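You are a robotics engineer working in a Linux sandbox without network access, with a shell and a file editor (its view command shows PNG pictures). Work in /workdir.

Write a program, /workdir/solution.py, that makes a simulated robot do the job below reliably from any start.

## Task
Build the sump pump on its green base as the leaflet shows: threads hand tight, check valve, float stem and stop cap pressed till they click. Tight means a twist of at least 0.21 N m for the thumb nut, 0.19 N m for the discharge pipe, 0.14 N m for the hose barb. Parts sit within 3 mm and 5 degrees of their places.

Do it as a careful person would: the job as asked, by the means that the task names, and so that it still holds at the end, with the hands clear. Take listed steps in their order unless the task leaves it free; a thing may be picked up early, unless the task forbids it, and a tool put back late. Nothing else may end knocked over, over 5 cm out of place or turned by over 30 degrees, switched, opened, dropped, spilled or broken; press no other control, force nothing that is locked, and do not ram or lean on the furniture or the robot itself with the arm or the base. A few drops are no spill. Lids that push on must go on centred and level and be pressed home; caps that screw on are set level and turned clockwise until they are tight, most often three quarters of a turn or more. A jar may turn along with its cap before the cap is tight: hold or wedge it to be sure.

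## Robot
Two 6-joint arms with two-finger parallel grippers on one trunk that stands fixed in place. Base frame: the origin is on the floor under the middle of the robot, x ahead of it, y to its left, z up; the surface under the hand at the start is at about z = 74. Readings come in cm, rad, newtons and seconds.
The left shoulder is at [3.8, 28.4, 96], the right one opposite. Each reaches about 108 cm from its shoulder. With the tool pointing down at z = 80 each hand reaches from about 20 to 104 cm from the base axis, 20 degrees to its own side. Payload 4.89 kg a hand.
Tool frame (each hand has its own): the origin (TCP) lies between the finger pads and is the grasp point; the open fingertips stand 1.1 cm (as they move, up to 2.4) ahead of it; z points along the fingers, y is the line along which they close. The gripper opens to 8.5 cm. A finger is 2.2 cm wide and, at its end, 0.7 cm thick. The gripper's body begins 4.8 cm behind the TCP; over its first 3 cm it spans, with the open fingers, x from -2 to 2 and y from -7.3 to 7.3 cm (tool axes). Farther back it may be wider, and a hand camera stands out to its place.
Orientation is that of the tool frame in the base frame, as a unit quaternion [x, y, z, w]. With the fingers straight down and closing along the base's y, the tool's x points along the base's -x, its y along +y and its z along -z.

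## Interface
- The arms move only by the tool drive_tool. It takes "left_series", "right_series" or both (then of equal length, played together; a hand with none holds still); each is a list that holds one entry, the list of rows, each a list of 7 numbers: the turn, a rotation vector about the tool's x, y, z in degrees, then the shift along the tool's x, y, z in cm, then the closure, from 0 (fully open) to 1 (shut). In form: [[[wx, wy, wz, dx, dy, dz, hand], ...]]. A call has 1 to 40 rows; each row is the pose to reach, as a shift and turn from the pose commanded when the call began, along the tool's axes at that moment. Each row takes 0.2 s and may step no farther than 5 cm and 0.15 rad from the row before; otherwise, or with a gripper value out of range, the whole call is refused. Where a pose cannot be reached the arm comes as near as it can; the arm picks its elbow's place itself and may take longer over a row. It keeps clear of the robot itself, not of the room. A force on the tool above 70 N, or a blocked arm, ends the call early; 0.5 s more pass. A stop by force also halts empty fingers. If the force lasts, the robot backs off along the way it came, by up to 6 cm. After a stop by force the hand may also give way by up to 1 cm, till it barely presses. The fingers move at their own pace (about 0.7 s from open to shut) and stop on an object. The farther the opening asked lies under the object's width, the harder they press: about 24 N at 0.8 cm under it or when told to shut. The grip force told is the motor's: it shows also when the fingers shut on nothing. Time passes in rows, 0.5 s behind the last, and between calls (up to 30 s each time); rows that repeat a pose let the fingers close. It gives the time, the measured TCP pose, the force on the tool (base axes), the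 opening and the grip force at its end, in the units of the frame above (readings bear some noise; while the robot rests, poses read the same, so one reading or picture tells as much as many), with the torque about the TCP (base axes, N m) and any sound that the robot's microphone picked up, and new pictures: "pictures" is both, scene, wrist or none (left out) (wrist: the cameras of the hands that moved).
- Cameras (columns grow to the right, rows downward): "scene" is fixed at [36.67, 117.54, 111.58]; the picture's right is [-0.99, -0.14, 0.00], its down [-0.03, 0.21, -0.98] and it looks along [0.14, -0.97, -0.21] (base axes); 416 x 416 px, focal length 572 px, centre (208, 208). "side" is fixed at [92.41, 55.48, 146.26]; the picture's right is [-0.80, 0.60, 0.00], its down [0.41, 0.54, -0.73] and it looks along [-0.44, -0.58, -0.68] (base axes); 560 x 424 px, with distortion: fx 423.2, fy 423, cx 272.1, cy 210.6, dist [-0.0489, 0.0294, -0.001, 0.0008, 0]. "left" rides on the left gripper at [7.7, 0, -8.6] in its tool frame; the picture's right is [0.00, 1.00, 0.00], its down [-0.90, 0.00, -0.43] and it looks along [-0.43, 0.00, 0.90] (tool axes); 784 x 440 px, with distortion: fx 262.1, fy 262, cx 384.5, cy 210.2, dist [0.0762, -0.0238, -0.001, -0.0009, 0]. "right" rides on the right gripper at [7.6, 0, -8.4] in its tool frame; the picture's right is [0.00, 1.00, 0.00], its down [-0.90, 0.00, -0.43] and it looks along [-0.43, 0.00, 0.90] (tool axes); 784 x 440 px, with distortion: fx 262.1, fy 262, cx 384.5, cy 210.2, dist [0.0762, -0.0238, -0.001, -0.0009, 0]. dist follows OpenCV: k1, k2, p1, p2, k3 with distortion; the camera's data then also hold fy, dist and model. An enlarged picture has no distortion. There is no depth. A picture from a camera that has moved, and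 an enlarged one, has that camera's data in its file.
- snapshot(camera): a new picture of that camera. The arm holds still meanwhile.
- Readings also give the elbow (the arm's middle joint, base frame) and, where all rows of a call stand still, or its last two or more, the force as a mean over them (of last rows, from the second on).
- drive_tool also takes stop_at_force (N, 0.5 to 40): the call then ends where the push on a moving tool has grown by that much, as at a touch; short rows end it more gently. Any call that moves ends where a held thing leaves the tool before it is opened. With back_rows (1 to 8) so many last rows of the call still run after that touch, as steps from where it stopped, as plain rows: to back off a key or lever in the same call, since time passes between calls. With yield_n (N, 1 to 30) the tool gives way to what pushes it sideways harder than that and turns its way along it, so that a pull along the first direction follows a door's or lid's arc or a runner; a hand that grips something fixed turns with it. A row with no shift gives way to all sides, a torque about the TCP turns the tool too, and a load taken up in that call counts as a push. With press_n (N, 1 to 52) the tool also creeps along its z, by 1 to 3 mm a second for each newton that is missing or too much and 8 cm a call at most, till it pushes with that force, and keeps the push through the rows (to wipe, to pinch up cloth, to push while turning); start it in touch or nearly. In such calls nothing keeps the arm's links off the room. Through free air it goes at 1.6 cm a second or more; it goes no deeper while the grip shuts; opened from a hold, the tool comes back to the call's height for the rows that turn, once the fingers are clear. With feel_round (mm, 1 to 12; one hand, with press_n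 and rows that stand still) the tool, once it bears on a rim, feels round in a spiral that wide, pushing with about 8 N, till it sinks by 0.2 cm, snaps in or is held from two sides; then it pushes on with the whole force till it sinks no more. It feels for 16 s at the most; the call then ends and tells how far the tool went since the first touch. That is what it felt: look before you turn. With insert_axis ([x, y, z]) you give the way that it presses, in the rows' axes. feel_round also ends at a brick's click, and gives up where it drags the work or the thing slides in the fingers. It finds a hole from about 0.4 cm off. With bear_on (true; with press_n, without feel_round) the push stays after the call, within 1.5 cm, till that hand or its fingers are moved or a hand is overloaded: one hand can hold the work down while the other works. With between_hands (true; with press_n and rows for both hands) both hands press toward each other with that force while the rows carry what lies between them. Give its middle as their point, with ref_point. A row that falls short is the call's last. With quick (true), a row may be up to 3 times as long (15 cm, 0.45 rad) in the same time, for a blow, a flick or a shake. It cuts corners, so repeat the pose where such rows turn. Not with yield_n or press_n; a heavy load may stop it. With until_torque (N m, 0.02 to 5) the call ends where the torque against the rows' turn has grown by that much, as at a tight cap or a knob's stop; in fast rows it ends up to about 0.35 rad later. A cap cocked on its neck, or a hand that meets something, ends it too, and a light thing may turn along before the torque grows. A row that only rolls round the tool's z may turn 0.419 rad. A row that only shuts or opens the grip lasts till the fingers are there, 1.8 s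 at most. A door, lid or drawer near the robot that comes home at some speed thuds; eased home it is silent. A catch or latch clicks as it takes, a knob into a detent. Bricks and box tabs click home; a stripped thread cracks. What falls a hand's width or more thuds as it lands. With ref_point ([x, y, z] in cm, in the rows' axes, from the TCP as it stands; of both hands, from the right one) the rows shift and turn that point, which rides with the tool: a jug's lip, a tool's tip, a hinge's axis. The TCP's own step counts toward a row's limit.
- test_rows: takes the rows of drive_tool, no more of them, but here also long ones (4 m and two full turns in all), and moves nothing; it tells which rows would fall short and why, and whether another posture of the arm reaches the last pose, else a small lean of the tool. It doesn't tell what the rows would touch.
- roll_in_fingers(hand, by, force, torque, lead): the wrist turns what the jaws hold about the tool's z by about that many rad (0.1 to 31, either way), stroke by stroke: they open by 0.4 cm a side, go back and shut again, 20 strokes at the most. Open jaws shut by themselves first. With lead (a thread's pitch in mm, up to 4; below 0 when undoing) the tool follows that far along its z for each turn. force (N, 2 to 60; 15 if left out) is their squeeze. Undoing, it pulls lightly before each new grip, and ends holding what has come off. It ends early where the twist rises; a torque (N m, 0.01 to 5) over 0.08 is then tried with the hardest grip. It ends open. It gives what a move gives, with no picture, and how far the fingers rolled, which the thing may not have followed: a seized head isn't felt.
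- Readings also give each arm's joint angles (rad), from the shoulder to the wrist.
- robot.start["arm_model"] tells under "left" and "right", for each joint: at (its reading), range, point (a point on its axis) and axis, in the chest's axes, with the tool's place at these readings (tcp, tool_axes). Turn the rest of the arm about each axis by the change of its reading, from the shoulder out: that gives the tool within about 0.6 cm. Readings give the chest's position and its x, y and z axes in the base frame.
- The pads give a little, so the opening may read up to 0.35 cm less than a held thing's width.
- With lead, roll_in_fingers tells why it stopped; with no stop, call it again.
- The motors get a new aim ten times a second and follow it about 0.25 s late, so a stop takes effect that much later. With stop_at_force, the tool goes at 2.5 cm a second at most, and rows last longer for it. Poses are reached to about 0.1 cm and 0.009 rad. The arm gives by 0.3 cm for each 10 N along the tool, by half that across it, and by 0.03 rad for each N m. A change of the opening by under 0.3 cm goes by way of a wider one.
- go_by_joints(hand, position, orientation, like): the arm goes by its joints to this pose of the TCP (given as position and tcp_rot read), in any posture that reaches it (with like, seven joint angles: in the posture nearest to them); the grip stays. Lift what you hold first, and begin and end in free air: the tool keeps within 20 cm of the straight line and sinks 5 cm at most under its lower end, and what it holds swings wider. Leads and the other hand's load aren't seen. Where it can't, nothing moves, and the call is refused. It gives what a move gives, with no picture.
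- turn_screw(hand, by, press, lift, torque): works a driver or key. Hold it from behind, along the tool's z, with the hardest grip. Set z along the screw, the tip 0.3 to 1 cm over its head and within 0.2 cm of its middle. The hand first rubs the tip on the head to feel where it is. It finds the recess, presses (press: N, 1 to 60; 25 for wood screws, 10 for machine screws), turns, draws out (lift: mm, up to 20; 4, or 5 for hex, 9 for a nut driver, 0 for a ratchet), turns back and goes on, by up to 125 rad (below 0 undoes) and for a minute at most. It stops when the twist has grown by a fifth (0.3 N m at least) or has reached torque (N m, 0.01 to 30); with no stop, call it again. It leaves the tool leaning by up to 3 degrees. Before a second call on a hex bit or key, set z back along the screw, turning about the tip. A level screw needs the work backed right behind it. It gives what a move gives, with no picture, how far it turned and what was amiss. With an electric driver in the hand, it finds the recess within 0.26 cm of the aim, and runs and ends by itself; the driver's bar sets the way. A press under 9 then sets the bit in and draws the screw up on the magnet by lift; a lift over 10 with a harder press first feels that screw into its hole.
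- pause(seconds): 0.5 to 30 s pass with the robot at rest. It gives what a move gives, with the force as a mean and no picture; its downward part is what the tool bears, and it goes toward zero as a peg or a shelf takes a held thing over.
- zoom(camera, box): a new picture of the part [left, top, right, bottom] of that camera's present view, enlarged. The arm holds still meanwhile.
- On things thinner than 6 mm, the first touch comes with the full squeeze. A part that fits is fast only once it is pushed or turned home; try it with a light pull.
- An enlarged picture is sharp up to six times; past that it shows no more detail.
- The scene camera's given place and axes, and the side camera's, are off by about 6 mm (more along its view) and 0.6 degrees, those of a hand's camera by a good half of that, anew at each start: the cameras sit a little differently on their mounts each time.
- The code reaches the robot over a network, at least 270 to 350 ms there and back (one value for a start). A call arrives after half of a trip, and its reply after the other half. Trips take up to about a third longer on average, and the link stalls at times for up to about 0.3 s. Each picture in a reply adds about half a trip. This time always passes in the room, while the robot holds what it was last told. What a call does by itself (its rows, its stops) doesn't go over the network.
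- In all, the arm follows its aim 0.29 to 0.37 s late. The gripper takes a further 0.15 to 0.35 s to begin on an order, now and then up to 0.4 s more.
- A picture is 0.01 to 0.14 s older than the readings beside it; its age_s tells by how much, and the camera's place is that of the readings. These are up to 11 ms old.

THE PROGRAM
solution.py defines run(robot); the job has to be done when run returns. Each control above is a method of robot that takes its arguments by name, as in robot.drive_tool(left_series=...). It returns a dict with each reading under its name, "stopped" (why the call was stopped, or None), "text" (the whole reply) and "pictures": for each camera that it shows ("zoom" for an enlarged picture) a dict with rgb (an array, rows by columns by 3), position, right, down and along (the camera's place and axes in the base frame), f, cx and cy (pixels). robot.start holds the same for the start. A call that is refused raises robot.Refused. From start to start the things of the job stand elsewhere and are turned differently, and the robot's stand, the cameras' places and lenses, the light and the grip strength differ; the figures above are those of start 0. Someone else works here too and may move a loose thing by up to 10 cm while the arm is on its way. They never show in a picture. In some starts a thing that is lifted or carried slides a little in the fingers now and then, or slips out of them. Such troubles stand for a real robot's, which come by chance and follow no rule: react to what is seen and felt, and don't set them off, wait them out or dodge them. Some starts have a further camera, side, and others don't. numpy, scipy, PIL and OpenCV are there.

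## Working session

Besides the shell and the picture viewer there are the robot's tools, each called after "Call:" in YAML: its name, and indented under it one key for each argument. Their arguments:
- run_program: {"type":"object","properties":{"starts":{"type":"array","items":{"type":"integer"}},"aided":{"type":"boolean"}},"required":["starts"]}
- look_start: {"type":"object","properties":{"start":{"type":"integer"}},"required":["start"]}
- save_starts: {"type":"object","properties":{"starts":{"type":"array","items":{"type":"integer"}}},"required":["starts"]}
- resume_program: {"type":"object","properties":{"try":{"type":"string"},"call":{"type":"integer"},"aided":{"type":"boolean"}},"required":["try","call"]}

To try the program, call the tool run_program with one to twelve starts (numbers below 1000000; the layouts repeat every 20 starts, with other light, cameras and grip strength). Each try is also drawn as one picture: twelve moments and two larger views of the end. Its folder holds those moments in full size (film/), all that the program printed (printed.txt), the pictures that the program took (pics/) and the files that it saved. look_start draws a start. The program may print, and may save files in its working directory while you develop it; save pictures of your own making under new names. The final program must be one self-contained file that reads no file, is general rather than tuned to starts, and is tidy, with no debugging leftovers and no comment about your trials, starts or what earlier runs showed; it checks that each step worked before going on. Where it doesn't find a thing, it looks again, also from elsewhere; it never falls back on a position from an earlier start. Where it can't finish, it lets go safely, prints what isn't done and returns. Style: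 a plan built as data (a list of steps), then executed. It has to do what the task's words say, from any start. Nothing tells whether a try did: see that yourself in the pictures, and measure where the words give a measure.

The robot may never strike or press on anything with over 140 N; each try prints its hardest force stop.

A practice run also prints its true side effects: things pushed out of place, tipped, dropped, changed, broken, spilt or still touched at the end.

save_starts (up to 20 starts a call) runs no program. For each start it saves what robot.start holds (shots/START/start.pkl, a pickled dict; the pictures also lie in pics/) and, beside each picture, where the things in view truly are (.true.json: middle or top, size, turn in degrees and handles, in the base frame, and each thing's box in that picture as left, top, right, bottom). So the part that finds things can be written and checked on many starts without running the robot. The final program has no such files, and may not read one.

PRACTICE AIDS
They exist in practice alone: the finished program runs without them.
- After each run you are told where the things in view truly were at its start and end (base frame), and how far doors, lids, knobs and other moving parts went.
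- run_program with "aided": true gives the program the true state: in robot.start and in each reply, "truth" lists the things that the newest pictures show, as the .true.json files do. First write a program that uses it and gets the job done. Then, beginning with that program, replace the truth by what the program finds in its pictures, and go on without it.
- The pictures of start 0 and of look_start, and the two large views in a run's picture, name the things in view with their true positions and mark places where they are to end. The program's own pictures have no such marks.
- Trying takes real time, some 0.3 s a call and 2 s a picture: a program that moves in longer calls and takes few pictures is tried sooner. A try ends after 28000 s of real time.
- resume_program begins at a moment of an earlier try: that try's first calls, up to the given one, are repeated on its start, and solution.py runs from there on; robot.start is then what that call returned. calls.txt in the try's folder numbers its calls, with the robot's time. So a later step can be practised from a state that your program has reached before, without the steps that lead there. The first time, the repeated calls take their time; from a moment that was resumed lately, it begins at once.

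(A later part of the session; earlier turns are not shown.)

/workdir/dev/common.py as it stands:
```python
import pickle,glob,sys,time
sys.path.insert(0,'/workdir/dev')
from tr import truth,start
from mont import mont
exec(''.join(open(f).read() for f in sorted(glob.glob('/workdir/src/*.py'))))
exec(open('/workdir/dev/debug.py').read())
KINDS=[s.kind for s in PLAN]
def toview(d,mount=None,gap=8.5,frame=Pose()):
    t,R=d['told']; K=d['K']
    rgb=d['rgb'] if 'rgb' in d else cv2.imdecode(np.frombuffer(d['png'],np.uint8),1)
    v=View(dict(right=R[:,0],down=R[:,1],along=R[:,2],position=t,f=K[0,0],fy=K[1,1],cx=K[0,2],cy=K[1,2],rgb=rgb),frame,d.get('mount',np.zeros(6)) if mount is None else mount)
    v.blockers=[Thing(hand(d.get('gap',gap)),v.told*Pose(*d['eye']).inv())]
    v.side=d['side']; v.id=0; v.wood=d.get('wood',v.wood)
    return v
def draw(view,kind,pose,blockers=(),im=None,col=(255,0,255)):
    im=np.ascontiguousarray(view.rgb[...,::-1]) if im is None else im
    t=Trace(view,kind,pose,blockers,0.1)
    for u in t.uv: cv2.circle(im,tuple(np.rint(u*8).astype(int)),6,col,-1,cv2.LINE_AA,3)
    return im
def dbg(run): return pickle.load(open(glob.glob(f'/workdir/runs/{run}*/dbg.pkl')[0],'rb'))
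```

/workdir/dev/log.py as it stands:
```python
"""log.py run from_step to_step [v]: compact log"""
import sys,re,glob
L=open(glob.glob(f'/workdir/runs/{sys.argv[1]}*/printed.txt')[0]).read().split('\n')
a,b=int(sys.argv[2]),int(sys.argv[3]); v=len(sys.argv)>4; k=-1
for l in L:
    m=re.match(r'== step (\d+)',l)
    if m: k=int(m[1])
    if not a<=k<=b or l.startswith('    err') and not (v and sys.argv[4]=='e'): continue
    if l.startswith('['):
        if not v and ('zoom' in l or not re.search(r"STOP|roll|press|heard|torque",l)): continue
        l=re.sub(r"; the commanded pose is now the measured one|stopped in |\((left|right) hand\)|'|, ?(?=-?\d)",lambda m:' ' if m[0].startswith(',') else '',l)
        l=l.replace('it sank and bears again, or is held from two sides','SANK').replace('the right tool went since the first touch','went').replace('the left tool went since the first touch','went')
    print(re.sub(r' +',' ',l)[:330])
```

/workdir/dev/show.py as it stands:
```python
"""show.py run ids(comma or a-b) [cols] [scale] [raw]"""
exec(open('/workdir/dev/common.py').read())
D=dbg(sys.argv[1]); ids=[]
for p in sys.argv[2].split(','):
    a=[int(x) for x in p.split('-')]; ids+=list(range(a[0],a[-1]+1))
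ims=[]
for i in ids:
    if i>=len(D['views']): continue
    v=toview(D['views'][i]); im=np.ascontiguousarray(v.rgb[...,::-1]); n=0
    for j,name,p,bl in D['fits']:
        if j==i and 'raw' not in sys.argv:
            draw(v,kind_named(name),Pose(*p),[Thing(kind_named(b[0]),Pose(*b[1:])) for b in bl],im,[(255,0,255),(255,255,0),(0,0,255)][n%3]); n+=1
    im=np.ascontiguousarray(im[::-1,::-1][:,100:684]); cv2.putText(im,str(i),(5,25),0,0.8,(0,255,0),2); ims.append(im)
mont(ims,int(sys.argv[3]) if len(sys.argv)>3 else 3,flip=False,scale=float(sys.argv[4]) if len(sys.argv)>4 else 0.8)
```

```bash
cd /workdir && python3 dev/log.py 027_start114 16 16 v | grep -v " stray " | cut -c1-200 | head -120
```

```text
== step 16 float stem after call 462, real 2790
 choose float stem right 80.51 aside (-14.0, 16.0, 0.0) -1.4 take -0.0 leave 45.0 slants 0.6 0.75 slack 14.8 39.1 room 2.5 2.5
[463] t=1135.1 drive r 21 p=[65.01 -28.41 97.63] F=[-0.3 -0.8 -0.3] M=[-0.02 0.02 0.0] gap=2.56/0.1 (9.2s)
[464] zoom v99 (2.4s)
 look float stem 0.47 0.47 [0.03 0.02 0. ]
[465] t=1137.4 drive r 3 p=[65.09 -28.47 94.24] F=[0.5 -0.2 0.3] M=[0.03 0.0 0.02] gap=2.56/0.1 (1.9s)
[466] zoom v100 (1.9s)
 look float stem 0.44 0.44 [0.04 0.02 0. ]
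[467] t=1142.1 drive r 15 {stop_at_force: 5} p=[65.12 -28.39 87.91] F=[0.3 -0.7 -0.4] M=[-0.03 0.01 0.02] gap=2.56/0.1 (5.0s)
[468] t=1143.5 drive r 2 {stop_at_force: 5} p=[65.23 -28.36 87.74] F=[-0.5 0.2 -0.4] M=[-0.02 -0.02 0.02] gap=2.56/0.0 (1.5s)
[469] t=1146.0 drive r 2 p=[65.23 -28.37 87.75] F=[-0.04 -0.06 0.09] M=[-0.01 0.02 0.02] gap=1.21/31.7 (3.4s)
[470] zoom v101 (2.3s)
 look float stem 0.41 0.41 [-0.02 -0.07 0. ]
 held [ 0.06 -0.1 0.01]
[471] t=1155.9 drive r 38 p=[45.0 12.98 83.92] F=[0.0 -0.1 -0.5] M=[0.01 0.01 -0.02] gap=1.21/31.7 (15.3s)
[472] zoom v102 (2.5s)
 in hand [0.77 0.66] moved [-0.09 -0.02 0.09 -0.06]
[473] t=1158.1 drive r 2 p=[45.01 12.98 83.9] F=[0.01 0.03 -0.28] M=[-0.05 0.02 -0.02] gap=1.21/31.5 (2.8s)
[474] t=1161.7 drive r 13 {stop_at_force: 4} p=[45.03 12.97 78.36] F=[-0.1 0.0 1.2] M=[0.1 -0.09 0.02] gap=1.21/32.2 (5.5s)
[475] t=1163.7 drive r 2 p=[45.03 13.0 78.27] F=[-0.12 -0.01 0.43] M=[0.01 -0.01 0.01] gap=1.95/0.2 (2.9s)
[476] t=1165.5 drive r 4 p=[45.05 12.98 79.73] F=[0.3 0.0 0.1] M=[-0.01 0.0 -0.01] gap=1.95/0.0 (1.9s)
[477] t=1167.5 drive r 5 p=[45.09 12.87 86.22] F=[-0.8 -0.6 0.1] M=[-0.01 -0.03 -0.01] gap=1.95/0.1 (2.5s)
Trouble with the TIPPED float stem
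[478] t=1171.2 drive r 13 p=[45.15 12.75 110.12] F=[-0.3 -0.2 0.6] M=[-0.02 0.01 0.0] gap=8.51/0.0 (4.0s)
[479] zoom v103 (2.2s)
 spots [(0.32, [44.0, 9.0, 82.0]), (0.29, [46.0, 13.0, 75.0])]
[480] t=1176.4 drive r 12 p=[47.78 8.13 96.94] F=[0.0 0.4 -0.4] M=[0.02 0.0 0.0] gap=8.51/0.0 (5.6s)
[481] zoom v104 (2.0s)
[482] t=1181.9 drive r 19 p=[41.82 7.04 96.87] F=[-0.1 0.0 0.0] M=[0.0 0.04 -0.02] gap=8.51/0.0 (5.2s)
[483] zoom v105 (1.8s)
[484] t=1187.4 drive r 19 p=[43.81 12.63 96.95] F=[-0.3 0.7 0.7] M=[0.01 -0.01 -0.01] gap=8.51/0.0 (5.2s)
[485] zoom v106 (2.0s)
 examined float stem [44.45 9.38 82.26] 0.62 [46.65 13.86 0.6 ] 90.0
 choose float stem left 13.56 click (0.0, 9.8, 1.4) 0 take -135.0 leave -90.0 slants 0.77 0.8 slack 42.9 34.4 room 2.5 2.5
[486] t=1201.0 drive r 19 p=[44.71 -52.18 109.81] F=[0.4 -0.1 0.0] M=[-0.02 0.03 0.01] gap=8.51/0.1 (12.4s)
[487] t=1206.7 drive l 22 p=[42.81 10.15 97.77] F=[-0.6 0.6 -0.6] M=[0.03 0.01 0.02] gap=2.48/0.1 (6.7s)
[488] zoom v107 (2.1s)
 look float stem 0.61 0.7 [0.82 0.8 0. ]
[489] t=1210.3 drive l 9 p=[43.59 10.91 79.26] F=[0.1 -0.5 0.4] M=[0.0 -0.03 0.0] gap=2.48/0.1 (3.5s)
[490] zoom v108 (1.8s)
 look float stem 0.86 0.91 [0.28 0.32 0. ]
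[491] t=1213.3 drive l 7 {stop_at_force: 5} p=[43.92 11.31 76.71] F=[-0.4 -0.5 0.2] M=[-0.03 -0.02 -0.02] gap=2.48/0.0 (2.9s)
[492] t=1214.8 drive l 2 {stop_at_force: 5} p=[43.88 11.2 76.5] F=[0.3 -0.1 0.7] M=[-0.01 -0.02 0.0] gap=2.48/0.0 (1.6s)
[493] t=1216.7 drive l 2 p=[43.88 11.2 76.51] F=[-0.27 0.12 -0.04] M=[0.03 -0.01 0.06] gap=1.14/31.8 (2.9s)
[494] zoom v109 (2.1s)
 look float stem 0.78 0.91 [0.34 0.32 0. ]
 held [0.46 0.1 0.29]
[495] t=1222.8 drive l 19 p=[62.44 12.17 92.78] F=[0.7 0.3 0.3] M=[0.03 -0.02 0.03] gap=1.14/32.2 (9.6s)
[496] zoom v110 (2.2s)
 in hand [0.67 1. ] moved [-0.04 -0.01 -1.05 -0.03]
 seat 0.61 374 [-0. 0.05 0. ]
[497] t=1226.0 drive l 7 p=[62.47 11.51 90.34] F=[0.5 0.2 0.2] M=[0.13 -0.06 0.02] gap=1.14/31.8 (7.5s)
 over [-0.03 0.04 2.39]
[498] t=1227.9 drive l 13 {stop_at_force: 8} p=[62.5 11.88 89.96] F=[0.2 8.4 0.7] M=[0.04 -0.04 0.01] gap=1.14/32.5 STOP row 5 : force; ROW [heard: snap] (8.5s)
 lowered [0.02 0.36 2.01]
[499] t=1233.4 drive l 3 {press_n: 12, insert_axis: [0.7173281318568937 0.008498742238355728 0.6966836603703762], feel_round: 3} p=[62.49 12.24 89.93] F=[-0.3 4.61 7.36] M=[0.0 -0.02 0.1] gap=1.14/32.
 felt [0.06 0.6 2. ]
[500] t=1235.1 drive l 11 {stop_at_force: 8} p=[62.5 12.24 89.91] F=[-0.8 -0.6 0.2] M=[-0.11 -0.04 0.04] gap=1.14/32.1 STOP row 4 : force; ROW (8.1s)
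 lowered [0.08 0.49 1.99]
[501] t=1241.7 drive l 3 {press_n: 12, insert_axis: [0.7252942971638408 0.001290755091728657 0.6884377360756041], feel_round: 3} p=[62.5 12.23 89.91] F=[1.24 -1.37 7.73] M=[-0.03 -0.07 -0.03] gap=1.14
 felt [0.05 0.52 1.98]
[502] zoom v111 (3.3s)
 in hand [0.77 0.95] moved [ 0.13 -0.05 -0.14 0.32]
Trouble with the float stem: the float stem does not go into its place
[503] t=1247.0 drive l 17 p=[44.47 11.53 81.04] F=[0.2 -0.7 -0.3] M=[-0.01 -0.04 0.01] gap=1.14/31.7 [heard: pop] (13.1s)
[504] zoom v112 (2.1s)
 in hand [1. 0.99] moved [ 0.04 -0.02 0.89 -0.05]
[505] t=1249.2 drive l 2 p=[44.47 11.52 81.03] F=[0.04 -0.1 -0.25] M=[-0.02 0.03 0.0] gap=1.14/31.7 (2.6s)
[506] t=1252.6 drive l 13 {stop_at_force: 4} p=[44.43 11.53 76.52] F=[-0.1 0.2 0.9] M=[-0.02 0.0 -0.02] gap=1.14/32.1 STOP row 12 : force; ROW (5.5s)
[507] t=1254.4 drive l 2 p=[44.42 11.53 76.52] F=[0.06 0.33 0.19] M=[0.01 0.0 0.01] gap=1.95/0.1 (2.3s)
[508] t=1256.2 drive l 4 p=[44.44 11.55 78.0] F=[-1.1 -0.1 -0.8] M=[-0.02 0.01 -0.01] gap=1.95/0.0 (1.9s)
[509] t=1258.3 drive l 5 p=[44.42 11.54 84.5] F=[-0.3 -1.0 -0.3] M=[0.02 -0.01 0.01] gap=1.95/0.0 (1.9s)
[510] t=1262.2 drive l 14 p=[44.52 11.54 109.94] F=[-0.5 0.1 0.1] M=[0.01 0.02 0.02] gap=8.51/0.2 (3.7s)
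[511] zoom v113 (1.7s)
 spots [(0.33, [46.0, 13.0, 75.0]), (0.33, [52.0, 20.0, 75.0])]
[512] t=1266.9 drive l 9 p=[48.85 15.76 96.73] F=[0.1 -0.1 -0.8] M=[0.0 0.0 -0.03] gap=8.51/0.1 (4.4s)
[513] zoom v114 (2.4s)
[514] t=1272.4 drive l 19 p=[42.92 14.57 96.75] F=[-0.2 0.4 1.0] M=[-0.01 -0.01 0.04] gap=8.51/0.1 (5.4s)
[515] zoom v115 (1.8s)
[516] t=1278.0 drive l 19 p=[46.82 10.1 96.72] F=[0.3 -0.3 0.0] M=[0.03 -0.01 0.0] gap=8.51/0.1 (5.3s)
[517] zoom v116 (1.9s)
 examined float stem [46.22 13.45 74.96] 0.77 [49.43 16.55 0.57] 90.0
 choose float stem left 13.21 click (0.0, 9.8, 1.4) 0 take -135.0 leave -90.0 slants 0.77 0.8 slack 43.7 34.4 room 2.5 2.5
[518] t=1291.7 drive l 25 p=[45.95 12.04 96.91] F=[-0.1 0.7 0.2] M=[0.03 -0.03 -0.05] gap=2.47/0.0 (11.9s)
[519] t=1294.8 drive l 10 p=[45.65 12.77 96.99] F=[0.2 0.2 0.4] M=[0.0 -0.01 -0.01] gap=2.47/0.0 (3.0s)
[520] zoom v117 (1.8s)
 look float stem 0.82 0.9 [-0.05 -0.06 0. ]
[521] t=1298.4 drive l 9 p=[45.64 12.7 79.38] F=[-0.1 -0.2 1.5] M=[0.01 0.01 -0.02] gap=2.47/0.1 (3.8s)
[522] zoom v118 (1.8s)
 look float stem 0.81 0.9 [-0. -0.02 0. ]
[523] t=1301.6 drive l 7 {stop_at_force: 5} p=[45.6 12.75 76.85] F=[0.1 -0.1 0.8] M=[-0.01 -0.01 0.03] gap=2.47/0.0 (2.7s)
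[524] t=1303.0 drive l 2 {stop_at_force: 5} p=[45.59 12.73 76.56] F=[0.3 -0.3 -0.1] M=[-0.02 0.01 0.01] gap=2.47/0.1 (1.5s)
[525] t=1305.2 drive l 2 p=[45.59 12.73 76.56] F=[0.1 0.01 -0.02] M=[0.03 0.0 0.01] gap=1.16/31.1 (2.8s)
[526] zoom v119 (2.0s)
 look float stem 0.72 0.9 [ 0.01 -0. 0. ]
 held [ 0.01 0.01 -0.05]
[527] t=1310.9 drive l 18 p=[62.52 12.33 92.29] F=[-0.6 0.6 0.2] M=[0.01 0.0 -0.02] gap=1.16/31.1 (8.2s)
[528] zoom v120 (1.9s)
 in hand [0.67 0.99] moved [-0.05 0. -1.02 -0.27]
 seat 0.62 370 [-0.02 0.03 0. ]
[529] t=1314.1 drive l 7 p=[62.53 11.65 90.25] F=[-0.8 0.7 9.8] M=[-0.14 0.13 -0.01] gap=1.16/31.9 (6.4s)
[530] t=1315.6 drive l 2 p=[62.57 11.6 90.24] F=[-0.4 0.2 16.0] M=[-0.3 0.02 -0.01] gap=1.16/32.2 (6.2s)
[531] t=1317.0 drive l 2 p=[62.6 11.54 90.25] F=[0.1 0.3 21.2] M=[-0.47 0.03 -0.02] gap=1.16/31.9 (6.3s)
[532] t=1318.5 drive l 2 p=[62.61 11.53 90.25] F=[0.1 0.4 24.4] M=[-0.46 0.05 0.0] gap=1.16/31.4 (5.8s)
 over [ 0.15 -0.07 2.87]
[533] t=1322.2 drive l 13 {stop_at_force: 8} p=[62.51 11.55 87.64] F=[-0.9 1.1 27.6] M=[-0.52 0.04 -0.01] gap=1.16/32.0 (17.1s)
 lowered [ 0.08 -0.08 0.26]
[534] t=1324.8 drive l 8 {press_n: 20, insert_axis: [0.7133209737048669 0.0021011400041530204 0.7008343411130941]} p=[62.53 11.49 87.65] F=[0.0 0.08 20.67] M=[-0.35 -0.03 -0.03] gap=1.16/31.8 (11.0s)
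 pressed [ 0.07 -0.07 0.26]
[535] t=1327.3 drive l 2 p=[62.54 11.49 87.67] F=[-0.04 0.2 0.37] M=[-0.01 0.01 0.0] gap=1.95/0.1 (10.8s)
[536] t=1329.2 drive l 4 p=[62.33 11.48 88.35] F=[0.4 0.5 -0.5] M=[0.0 0.02 -0.01] gap=1.95/0.1 (9.0s)
[537] t=1330.9 drive l 3 p=[62.59 11.5 89.16] F=[-0.1 0.7 -1.4] M=[0.0 -0.02 -0.04] gap=1.95/0.0 (7.6s)
[538] t=1332.9 drive l 5 p=[62.58 11.53 95.62] F=[0.0 -0.3 0.0] M=[0.0 0.0 -0.01] gap=1.95/0.0 (2.3s)
[539] t=1334.9 drive l 2 p=[62.58 11.53 95.62] F=[-0.1 0.04 0.02] M=[-0.05 0.0 0.0] gap=0.0/26.1 (2.3s)
[540] t=1337.3 drive l 7 p=[62.54 10.27 94.59] F=[0.2 0.3 1.1] M=[0.01 0.02 -0.01] gap=0.0/25.9 (3.6s)
[541] t=1340.3 drive l 9 {stop_at_force: 6} p=[62.57 10.28 92.74] F=[-0.3 -0.1 0.2] M=[-0.01 0.02 -0.02] gap=0.0/25.5 (3.7s)
[542] t=1342.9 drive l 8 {press_n: 28, insert_axis: [-1.497700962485084e-16 2.033968649432316e-17 0.9999999999999999]} p=[62.65 10.24 87.96] F=[0.45 0.06 -0.13] M=[0.02 0.01 0.0] gap=0.0/26.1 (3.1s)
 pushed [ 0.16 -0.04 -4.79]
[543] t=1345.0 drive l 5 p=[62.59 10.23 91.42] F=[0.6 -0.3 0.0] M=[-0.01 -0.01 0.02] gap=1.99/0.0 (2.5s)
[544] t=1346.9 drive l 2 p=[62.58 10.22 91.44] F=[0.21 -0.11 0.07] M=[0.02 0.01 0.02] gap=0.0/25.9 (1.9s)
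```

```bash
cd /workdir && cat src/f_site.py
```

```text
# ---------------------------------------------------------------------------------------------
# What stands where, and how the hands get at it
# ---------------------------------------------------------------------------------------------

SPREAD = 1.3        # how much wider than a part the fingers open to take it
LOOSE = 0.8         # how much wider they open to let it go
SQUEEZE = 1.2       # how much narrower they are asked to shut
HOUSING = 5.5       # radius of the housings of the wrist
FLATTEST = 1.1      # the greatest angle between the fingers and the vertical


def grip(kind, turn=0.0, lean=0.0, along=0.0):
    """A pose of the tool that holds a part, in the frame of the part."""
    pads = upright((0, 0, 0), turn) * Pose((along, kind.aside, kind.tips + 0.6 + 0.6 * abs(np.sin(lean))))
    return pads * tipped(lean) * Pose((0, 0, tip_lead(kind.width) - 0.6), DOWN)


def turns_of(kind):
    return np.arange(0, 2 * np.pi, np.pi if kind is YOKE else np.pi / 12)


class Site:
    """The bench with all that is known to be on it."""

    def __init__(self, base):
        self.base = base
        self.bench = base.pose.t[2]
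        self.edge = 0.0             # the x at which the bench begins
        self.fixtures = []          # things that stay as they are
        self.loose = []             # the parts that are not yet in their places
        self.built = []             # the parts in their places
        self.failed = []            # poses of the tool at which something went wrong

    @property
    def things(self):
        return [self.base, *self.fixtures, *self.built, *self.loose]

    def missing(self):
        """The kinds of the parts whose whereabouts are not known."""
        known = Counter(part.kind for part in self.built + self.loose)
        return list((Counter(step.kind for step in PLAN if step.entry) - known).elements())

    def add(self, part, views):
        """Takes note of a loose part that the views show, and of the block if it is the stem that stands in it."""
        lift = part.points[:, 2].min() - self.bench - (part.kind.rests_at if part.pose.tilt < 0.1 else 0)
        part.pose = part.pose.shifted(-UP * lift * (abs(lift) < 0.3))
        self.loose.append(part)
        if part.kind is STEM and part.pose.tilt < 0.1 and abs(lift) < 0.3:
            self.fixtures.append(block_in(views, part))

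    def is_new(self, part):
        """Whether this is something other than the parts that are known. In the pump, parts lie inside one another."""
        known = self.loose + [t for t in self.built if t.kind.colour == part.kind.colour]
        return all(np.linalg.norm(part.middle - t.middle) > 0.9 for t in known)

    def bears(self, part):
        """Whether the part rests on the bench or on something that is known."""
        lift = part.points[:, 2].min() - self.bench
        return lift > -0.25 and (lift < 0.3 + part.kind.rests_at or clearance(part.points, self.hoops(), 1) < 0.7)

    def may_lie_at(self, spot):
        """Whether a part can be there: on the pump, or on the bench round it."""
        x, y, z = spot - self.base.pose.t
        return spot[0] > self.edge - 1 and x < (32 if z < 2.5 else 13) and -44 < y < 40

    def around(self, place, reach, but=None):
        """The things near a place."""
        return [t for t in self.things
                if t is not but and np.linalg.norm((t.middle - place)[:2]) < reach + t.kind.radius]

    def hoops(self, but=None):
        """The hoops of all things, and of the other work on both sides of the kit."""
        sides = [straight_hoop(self.base.pose((0, y + np.sign(y) * d, 8 + d)), (0, np.sign(y), 0))
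                 for y in (37, -42) for d in range(8)]
        return np.vstack([t.hoops for t in self.things if t is not but] + sides)

    def place_of(self, step):
        return self.base.pose * Pose(step.at)

    def in_the_way(self, step):
        """The hoops of all but what lies right under the fingers at the place of this step."""
        place, hoops = self.place_of(step).t, self.hoops()
        if step.how == "aside":
            return hoops
        off = np.linalg.norm(hoops[:, :2] - place[:2], axis=1)
        under = (off < 8) & (hoops[:, 2] < place[2] + step.kind.tips + step.early + 1)
        return hoops[(off > 1) & ~under]

    def room(self, arm, tool, gap, hoops):
        """How far the hand and the wrist at that pose stay from the hoops and from the bench."""
        points, wrist = hand(gap, camera=True).points, arm.wrist_at(tool)
        return min(clearance(tool(points), hoops, 2.5), clearance(wrist, hoops, HOUSING + 2.5) - HOUSING,
                   tool(points[points[:, 2] < -2])[:, 2].min() - self.bench, wrist[:, 2].min() - HOUSING - self.bench)

    def strain(self, arm, tool, gap, hoops, rise):
        """How ill a pose suits: for its slant, and for nearness to things and to the ends of the arm's range."""
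        slant, roll = np.pi - tool.tilt, abs(arm.roll(tool))
        slack = min(arm.slack(tool.shifted(rise * UP)), arm.wrist_at(tool)[:, 0].min() - 14)
        if slant > FLATTEST or roll > 2.85 or slack < 0:
            return np.inf
        room = self.room(arm, tool, gap, hoops)
        failures = sum(np.linalg.norm(tool.t - pose.t) < 3 and tool.angle_to(pose) < 0.5 for pose in self.failed)
        return np.inf if room < 0.25 else (
            (2.5 - room) ** 2 + 40 * max(0.7 - room, 0) + 0.03 * max(15 - slack, 0) + 20 * max(1.5 - slack, 0)
            + 0.1 * roll + 100 * max(roll - 2.6, 0) + 5 * slant + 4 * slant ** 2 + 6 * failures)

    def ways_to_take(self, arm, part, lean, along):
        """For each turn of such a grip: its strain, the grip, and the grip kept off the bench."""
        kind, hoops, ways = part.kind, self.hoops(but=part), []
        floor = part.points[:, 2].min() + 0.15
        hoops[hoops[:, 2] < floor, 2] -= 1.5
        for hold in (grip(kind, turn, lean, along) for turn in turns_of(kind)):
            tool = part.pose * hold
            tips = tool([(x, y * kind.width / 2, tip_lead(kind.width)) for x in (-1.1, 1.1) for y in (-1.3, 1.3)])
            tool = tool.shifted(UP * max(floor - tips[:, 2].min(), 0))
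            if abs(tool.R[2, 1]) < (0.15 if 0.8 < part.pose.tilt < 2.4 else 0.6):
                strain = self.strain(arm, tool, kind.width + SPREAD, hoops, 2.5) + 10 * abs(tool.R[2, 1])
                ways.append((strain, hold, part.pose.inv() * tool))
        return [way for way in ways if way[0] < np.inf]

    def ways_to_leave(self, arm, step, lean, along):
        """For each turn of such a grip: its strain and the pose of the tool at the place of the step."""
        kind, hoops = step.kind, self.in_the_way(step)
        rest = tipped(step.tilt) * Pose(-UP * kind.height / 2)
        rest = rest.shifted(-UP * rest(kind.points)[:, 2].min())
        hold = rest * grip(kind, 0, lean, along)
        tools = [self.place_of(step) * upright((0, 0, 0), turn) * hold for turn in turns_of(kind)]
        rise = step.entry - step.at[2] - step.early + 1.2
        strains = [self.strain(arm, tool.shifted(step.early * UP), kind.width + LOOSE, hoops, rise) for tool in tools]
        if step.how == "screw":
            strains = [max(strains[j - k] for k in range(7)) if arm.roll(tool) > -1.2 else np.inf
                       for j, tool in enumerate(tools)]
        return [way for way in zip(strains, tools) if way[0] < np.inf]

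    def detours(self, part):
        """Steps that put the part down on a free patch of the bench: upright, or else on its side."""
        kind, hoops = part.kind, self.hoops(but=part)
        spots = np.mgrid[-22:15:2, -28:31:2, 0:1].reshape(3, -1).T
        places = self.base.pose(spots)
        free = abs(cdist(places[:, :2], hoops[:, :2]) - hoops[:, 3]).min(1) - np.hypot(kind.radius, kind.height / 2)
        merit = np.minimum(free, 6) - 0.1 * np.linalg.norm(places - part.middle, axis=1)
        merit[(free < 0.5) | (places[:, 0] < max(self.edge + 6, 39))] = -np.inf
        tilts = [] if kind is STEM else [0]
        if part.pose.tilt > 1 and kind.radius < 4.5:
            tilts += [np.pi / 2, -np.pi / 2]
        steps = []
        while len(steps) < 5 * len(tilts) and merit.max() > -np.inf:
            best = spots[np.argmax(merit)]
            steps += [Step("aside", kind, tuple(best), tilt=tilt) for tilt in tilts]
            merit[np.linalg.norm(spots - best, axis=1) < 9] = -np.inf
        return steps

    def choose(self, arms, part, steps):
        """The arm, its grip on the part, the step or detour that it makes, and the pose in which the part ends."""
        kind, best, least = part.kind, None, np.inf
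        leans, alongs = sorted(0.2 * np.arange(-15, 16), key=abs), (0, -4.5, 4.5) if kind is YOKE else (0,)
        for goal, lean, along, arm in product(steps + self.detours(part), leans, alongs, arms):
            across = max(-arm.sign * part.pose.t[1], 0)
            extra = 0.02 * across + 0.5 * max(across - 12, 0) + 0.3 * arms.index(arm) + abs(along)
            if goal.how == "aside":
                extra += 10 if not goal.tilt else 25 if part.pose.tilt > 2.2 else 70
            elif along or abs(lean) > (0 if goal.how == "screw" else kind.tips / 8):
                continue
            slants = abs(part.pose.tilt - abs(lean)), abs(wrap(goal.tilt + lean))
            if max(slants) > FLATTEST or extra + sum(5 * slant + 4 * slant ** 2 for slant in slants) > least:
                continue
            takes = self.ways_to_take(arm, part, lean, along)
            leaves = self.ways_to_leave(arm, goal, lean, along) if takes else []
            for (taken, ideal, hold), (left, tool) in product(takes, leaves):
                cost = extra + taken + left + 0.15 * abs(arm.roll(part.pose * hold) - arm.roll(tool))
                if cost < least:
                    best, least = (arm, hold, goal, tool * ideal.inv()), cost
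        note("choose", kind.name, *([best[0].side, round(least, 2), best[2].how, best[2].at, round(best[2].tilt, 1), "take", np.degrees((part.pose * best[1]).yaw).round(), "leave", np.degrees((best[3] * best[1]).yaw).round(), "slants", round(np.pi - (part.pose * best[1]).tilt, 2), round(np.pi - (best[3] * best[1]).tilt, 2), "slack", best[0].slack(part.pose * best[1]).round(1), best[0].slack(best[3] * best[1]).round(1), "room", self.room(best[0], part.pose * best[1], kind.width + SPREAD, self.hoops(but=part)), self.room(best[0], best[3].shifted(best[2].early * UP) * best[1], kind.width + LOOSE, self.in_the_way(best[2]))] if best else []))
        return best

    def next_move(self, arms, step, part):
        """The part and how to move it; if no hand can get at it, a loose neighbour and how to put that aside."""
        def hindrance(other):
            without = copy(self)
            without.loose = [t for t in self.loose if t is not other]
            return not without.choose(arms, part, [step]), np.linalg.norm(other.middle - part.middle)

        if way := self.choose(arms, part, [step]):
            return part, *way
        for other in sorted((t for t in self.around(part.middle, 10, but=part) if t in self.loose), key=hindrance):
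            if way := self.choose(arms, other, []):
                return other, *way
        raise Trouble(f"no hand can get at the {part.kind.name}")

    def holding(self, arm, step, roll):
        """The pose of the tool that holds the part in its place, with the last joint at that turn."""
        tool = self.place_of(step) * grip(step.kind)
        return tool.turned((roll - arm.roll(tool)) * UP, tool.t)

    def sweep(self, arm, step, near):
        """The turns of the last joint between which the hand can roll about the part; the range next to near."""
        rolls, hoops = np.linspace(-2.8, 2.8, 57), self.in_the_way(step)
        room = np.array([self.room(arm, self.holding(arm, step, roll), step.kind.width + LOOSE, hoops) for roll in rolls])
        clear = room > min(0.7, room.max() - 0.1)
        ranges = np.cumsum(~clear)[clear]
        note("sweep", rolls[clear][ranges == ranges[np.argmin(abs(rolls[clear] - near))]][[0, -1]], room[::4])
        return rolls[clear][ranges == ranges[np.argmin(abs(rolls[clear] - near))]][[0, -1]]

    def side_grip(self, arm, part):
        """A pose from which the hand holds a standing part low down and from the side, or None."""
        hoops = self.hoops()
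        hoops = hoops[np.linalg.norm(hoops[:, :2] - part.pose.t[:2], axis=1) > 1]
        tools = [part.pose * grip(replace(part.kind, tips=part.kind.tips - 1), turn, -1.05)
                 for turn in np.radians(range(0, 360, 5))]
        strains = [max(self.strain(arm, tool.nudged([0, 0, -back, 0, 0, 0]), part.kind.width + SPREAD, hoops, 0)
                       for back in (0, 5)) + 4 * tool.R[0, 2] ** 2 for tool in tools]
        note("side grip", min(strains), tools[np.argmin(strains)].R[:, 2], self.room(arm, tools[np.argmin(strains)], part.kind.width + SPREAD, hoops))
        return tools[np.argmin(strains)] if min(strains) < np.inf else None

    def low_road(self, arm, *goals):
        """Poses that take the load up, over and to above the last goal, no higher than the things on the way ask."""
        outline, hoops = arm.outline, self.hoops()
        poses, heights = [arm.aim], []
        for goal in goals:
            poses += arm.path(poses[-1], goal, 2.0)
        for pose in poses:
            low = pose.shifted(UP * (self.bench + 4 - pose(outline)[:, 2].min()))
            rise = max(headroom(low(outline), hoops, 2.0), headroom(arm.wrist_at(low), hoops, HOUSING + 2))
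            heights.append(low.t[2] + rise)
        heights[0], heights[-1] = max(heights[0], arm.aim.t[2] + 1), max(heights[-1], goals[-1].t[2])
        heights = maximum_filter(heights, 3)
        heights = np.minimum(np.maximum.accumulate(heights), np.maximum.accumulate(heights[::-1])[::-1])
        return [pose.shifted(UP * (height - pose.t[2])) for pose, height in zip(poses, heights)]

    def road(self, arm, goal):
        """The straight way for the load, or one round the front of the pump if that keeps it lower."""
        straight = self.low_road(arm, goal)
        halfway = straight[len(straight) // 2]
        side = np.sign(arm.aim.t[1] - self.base.pose.t[1])
        corners = [Pose(self.base.pose((-15, y * side, 10)), halfway.R) for y in (13, -13)]
        roads = straight, self.low_road(arm, *corners, goal), self.low_road(arm, corners[1], goal)
        return min(roads, key=lambda road: sum(((pose(arm.load.pose.t)[2] - self.bench) / 8) ** 2 + 0.3 for pose in road))
```

```bash
cd /workdir && python3 dev/log.py 027_start114 16 16 v | grep -v " stray " | cut -c1-180 | tail -n +120 | grep -v "^\[.*zoom" | grep -v "^\[" | head -80; python3 dev/show.py 027_start114 107,108,109,110,119,120 3 0.8
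```

```text
 pushed [-0.01 -0.01 -4.83]
 inspect 0.24 [-0.09 -0. -1.38] 0.36
 inspect 0.2 [ 0.6 -0.34 -0.59] 1.31
Trouble with the float stem: the float stem does not sit in its place
 spots [(0.32, [62.0, 21.0, 75.0]), (0.32, [62.0, 14.0, 75.0])]
 examined float stem [61.93 21.48 74.95] 0.72 [61.96 18.06 2.36] 75.94
 choose float stem left 72.99 aside (-16.0, 16.0, 0.0) 1.6 take -91.0 leave -105.0 slants 0.07 0.17 slack 30.9 42.1 room 1.34 2.5
 look float stem 0.65 0.73 [-0. -0.05 0. ]
 look float stem 0.86 0.88 [0.04 1.36 0. ]
 look float stem 0.72 0.81 [0.02 0.11 0. ]
 held [ 0.06 0.05 -0.02]
 in hand [0.97 0.84] moved [ 0.25 -0.01 0.07 2.37]
 spots [(0.33, [48.0, 20.0, 75.0]), (0.32, [45.0, 12.0, 75.0])]
 examined float stem [47.53 20.38 74.96] 0.88 [46.19 15.26 0.6 ] 90.0
 choose float stem left 12.99 click (0.0, 9.8, 1.4) 0 take -105.0 leave -60.0 slants 0.77 0.8 slack 33.1 42.9 room 2.5 2.5
 look float stem 0.84 0.89 [ 0. -0.08 0. ]
 look float stem 0.72 0.78 [0. 0.02 0. ]
 look float stem 0.73 0.89 [0. 0.02 0. ]
 held [-0.1 0.05 0.03]
 in hand [0.71 0.88] moved [-0.03 -0.01 -1.03 0.18]
 seat 0.58 281 [-0.07 -0. 0. ]
 over [ 0.15 -0.07 2.9 ]
 lowered [ 0.21 -0.13 0.34]
 pressed [ 0.12 -0.07 0.33]
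 pushed [ 0.09 -0.02 -4.77]
 pushed [-0.01 -0.02 -4.82]
 inspect 0.29 [-0.03 -0.01 0.49] 0.23
 inspect 0.2 [ 0.54 0.01 -0.63] 2.84
Trouble with the float stem: the float stem does not sit in its place
 spots [(0.35, [56.0, 21.0, 75.0]), (0.31, [60.0, 13.0, 75.0])]
 examined float stem [55.83 21.27 74.94] 0.76 [58.1 16.87 2.34] 76.38
 choose float stem left 72.3 aside (-20.0, 24.0, 0.0) 1.6 take -59.0 leave -60.0 slants 0.07 0.17 slack 32.9 45.2 room 1.59 2.5
 look float stem 0.64 0.7 [0. 0.03 0. ]
 look float stem 0.8 0.81 [-0.5 0.79 0. ]
 look float stem 0.57 0.68 [-0.3 0.44 0. ]
 held [ 0.56 -0.02 -0.04]
 in hand [1.05 0.86] moved [ 0.13 -0.01 -0.06 1.14]
 spots [(0.34, [45.0, 30.0, 82.0])]
 examined float stem [44.9 29.93 82.26] 0.7 [43.56 22.32 0.53] 89.74
 choose float stem left 14.98 click (0.0, 9.8, 1.4) 0 take 120.0 leave -15.0 slants 0.57 1.0 slack 66.0 45.7 room 1.42 2.5
 look float stem 0.7 0.75 [ 0.09 -0.09 0. ]
 look float stem 0.84 0.87 [ 0.01 -0.01 0. ]
 look float stem 0.7 0.82 [ 0.02 -0.02 0. ]
 held [ 0.08 -0.05 0.01]
 in hand [0.79 0.63] moved [0.8 0. 0.16 4.86]
 seat 0.66 137 [-0.12 0.02 0. ]
 over [-0.02 0.02 2.41]
 lowered [ 0.02 0.03 -0.34]
 pressed [ 0.33 -0.06 -1.32]
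 pushed [ 0.01 -0.01 -0.1 ]
 pushed [ 0.27 -0.04 -0.16]
 inspect 0.84 [-0.25 0.08 0.33] 0.49
```

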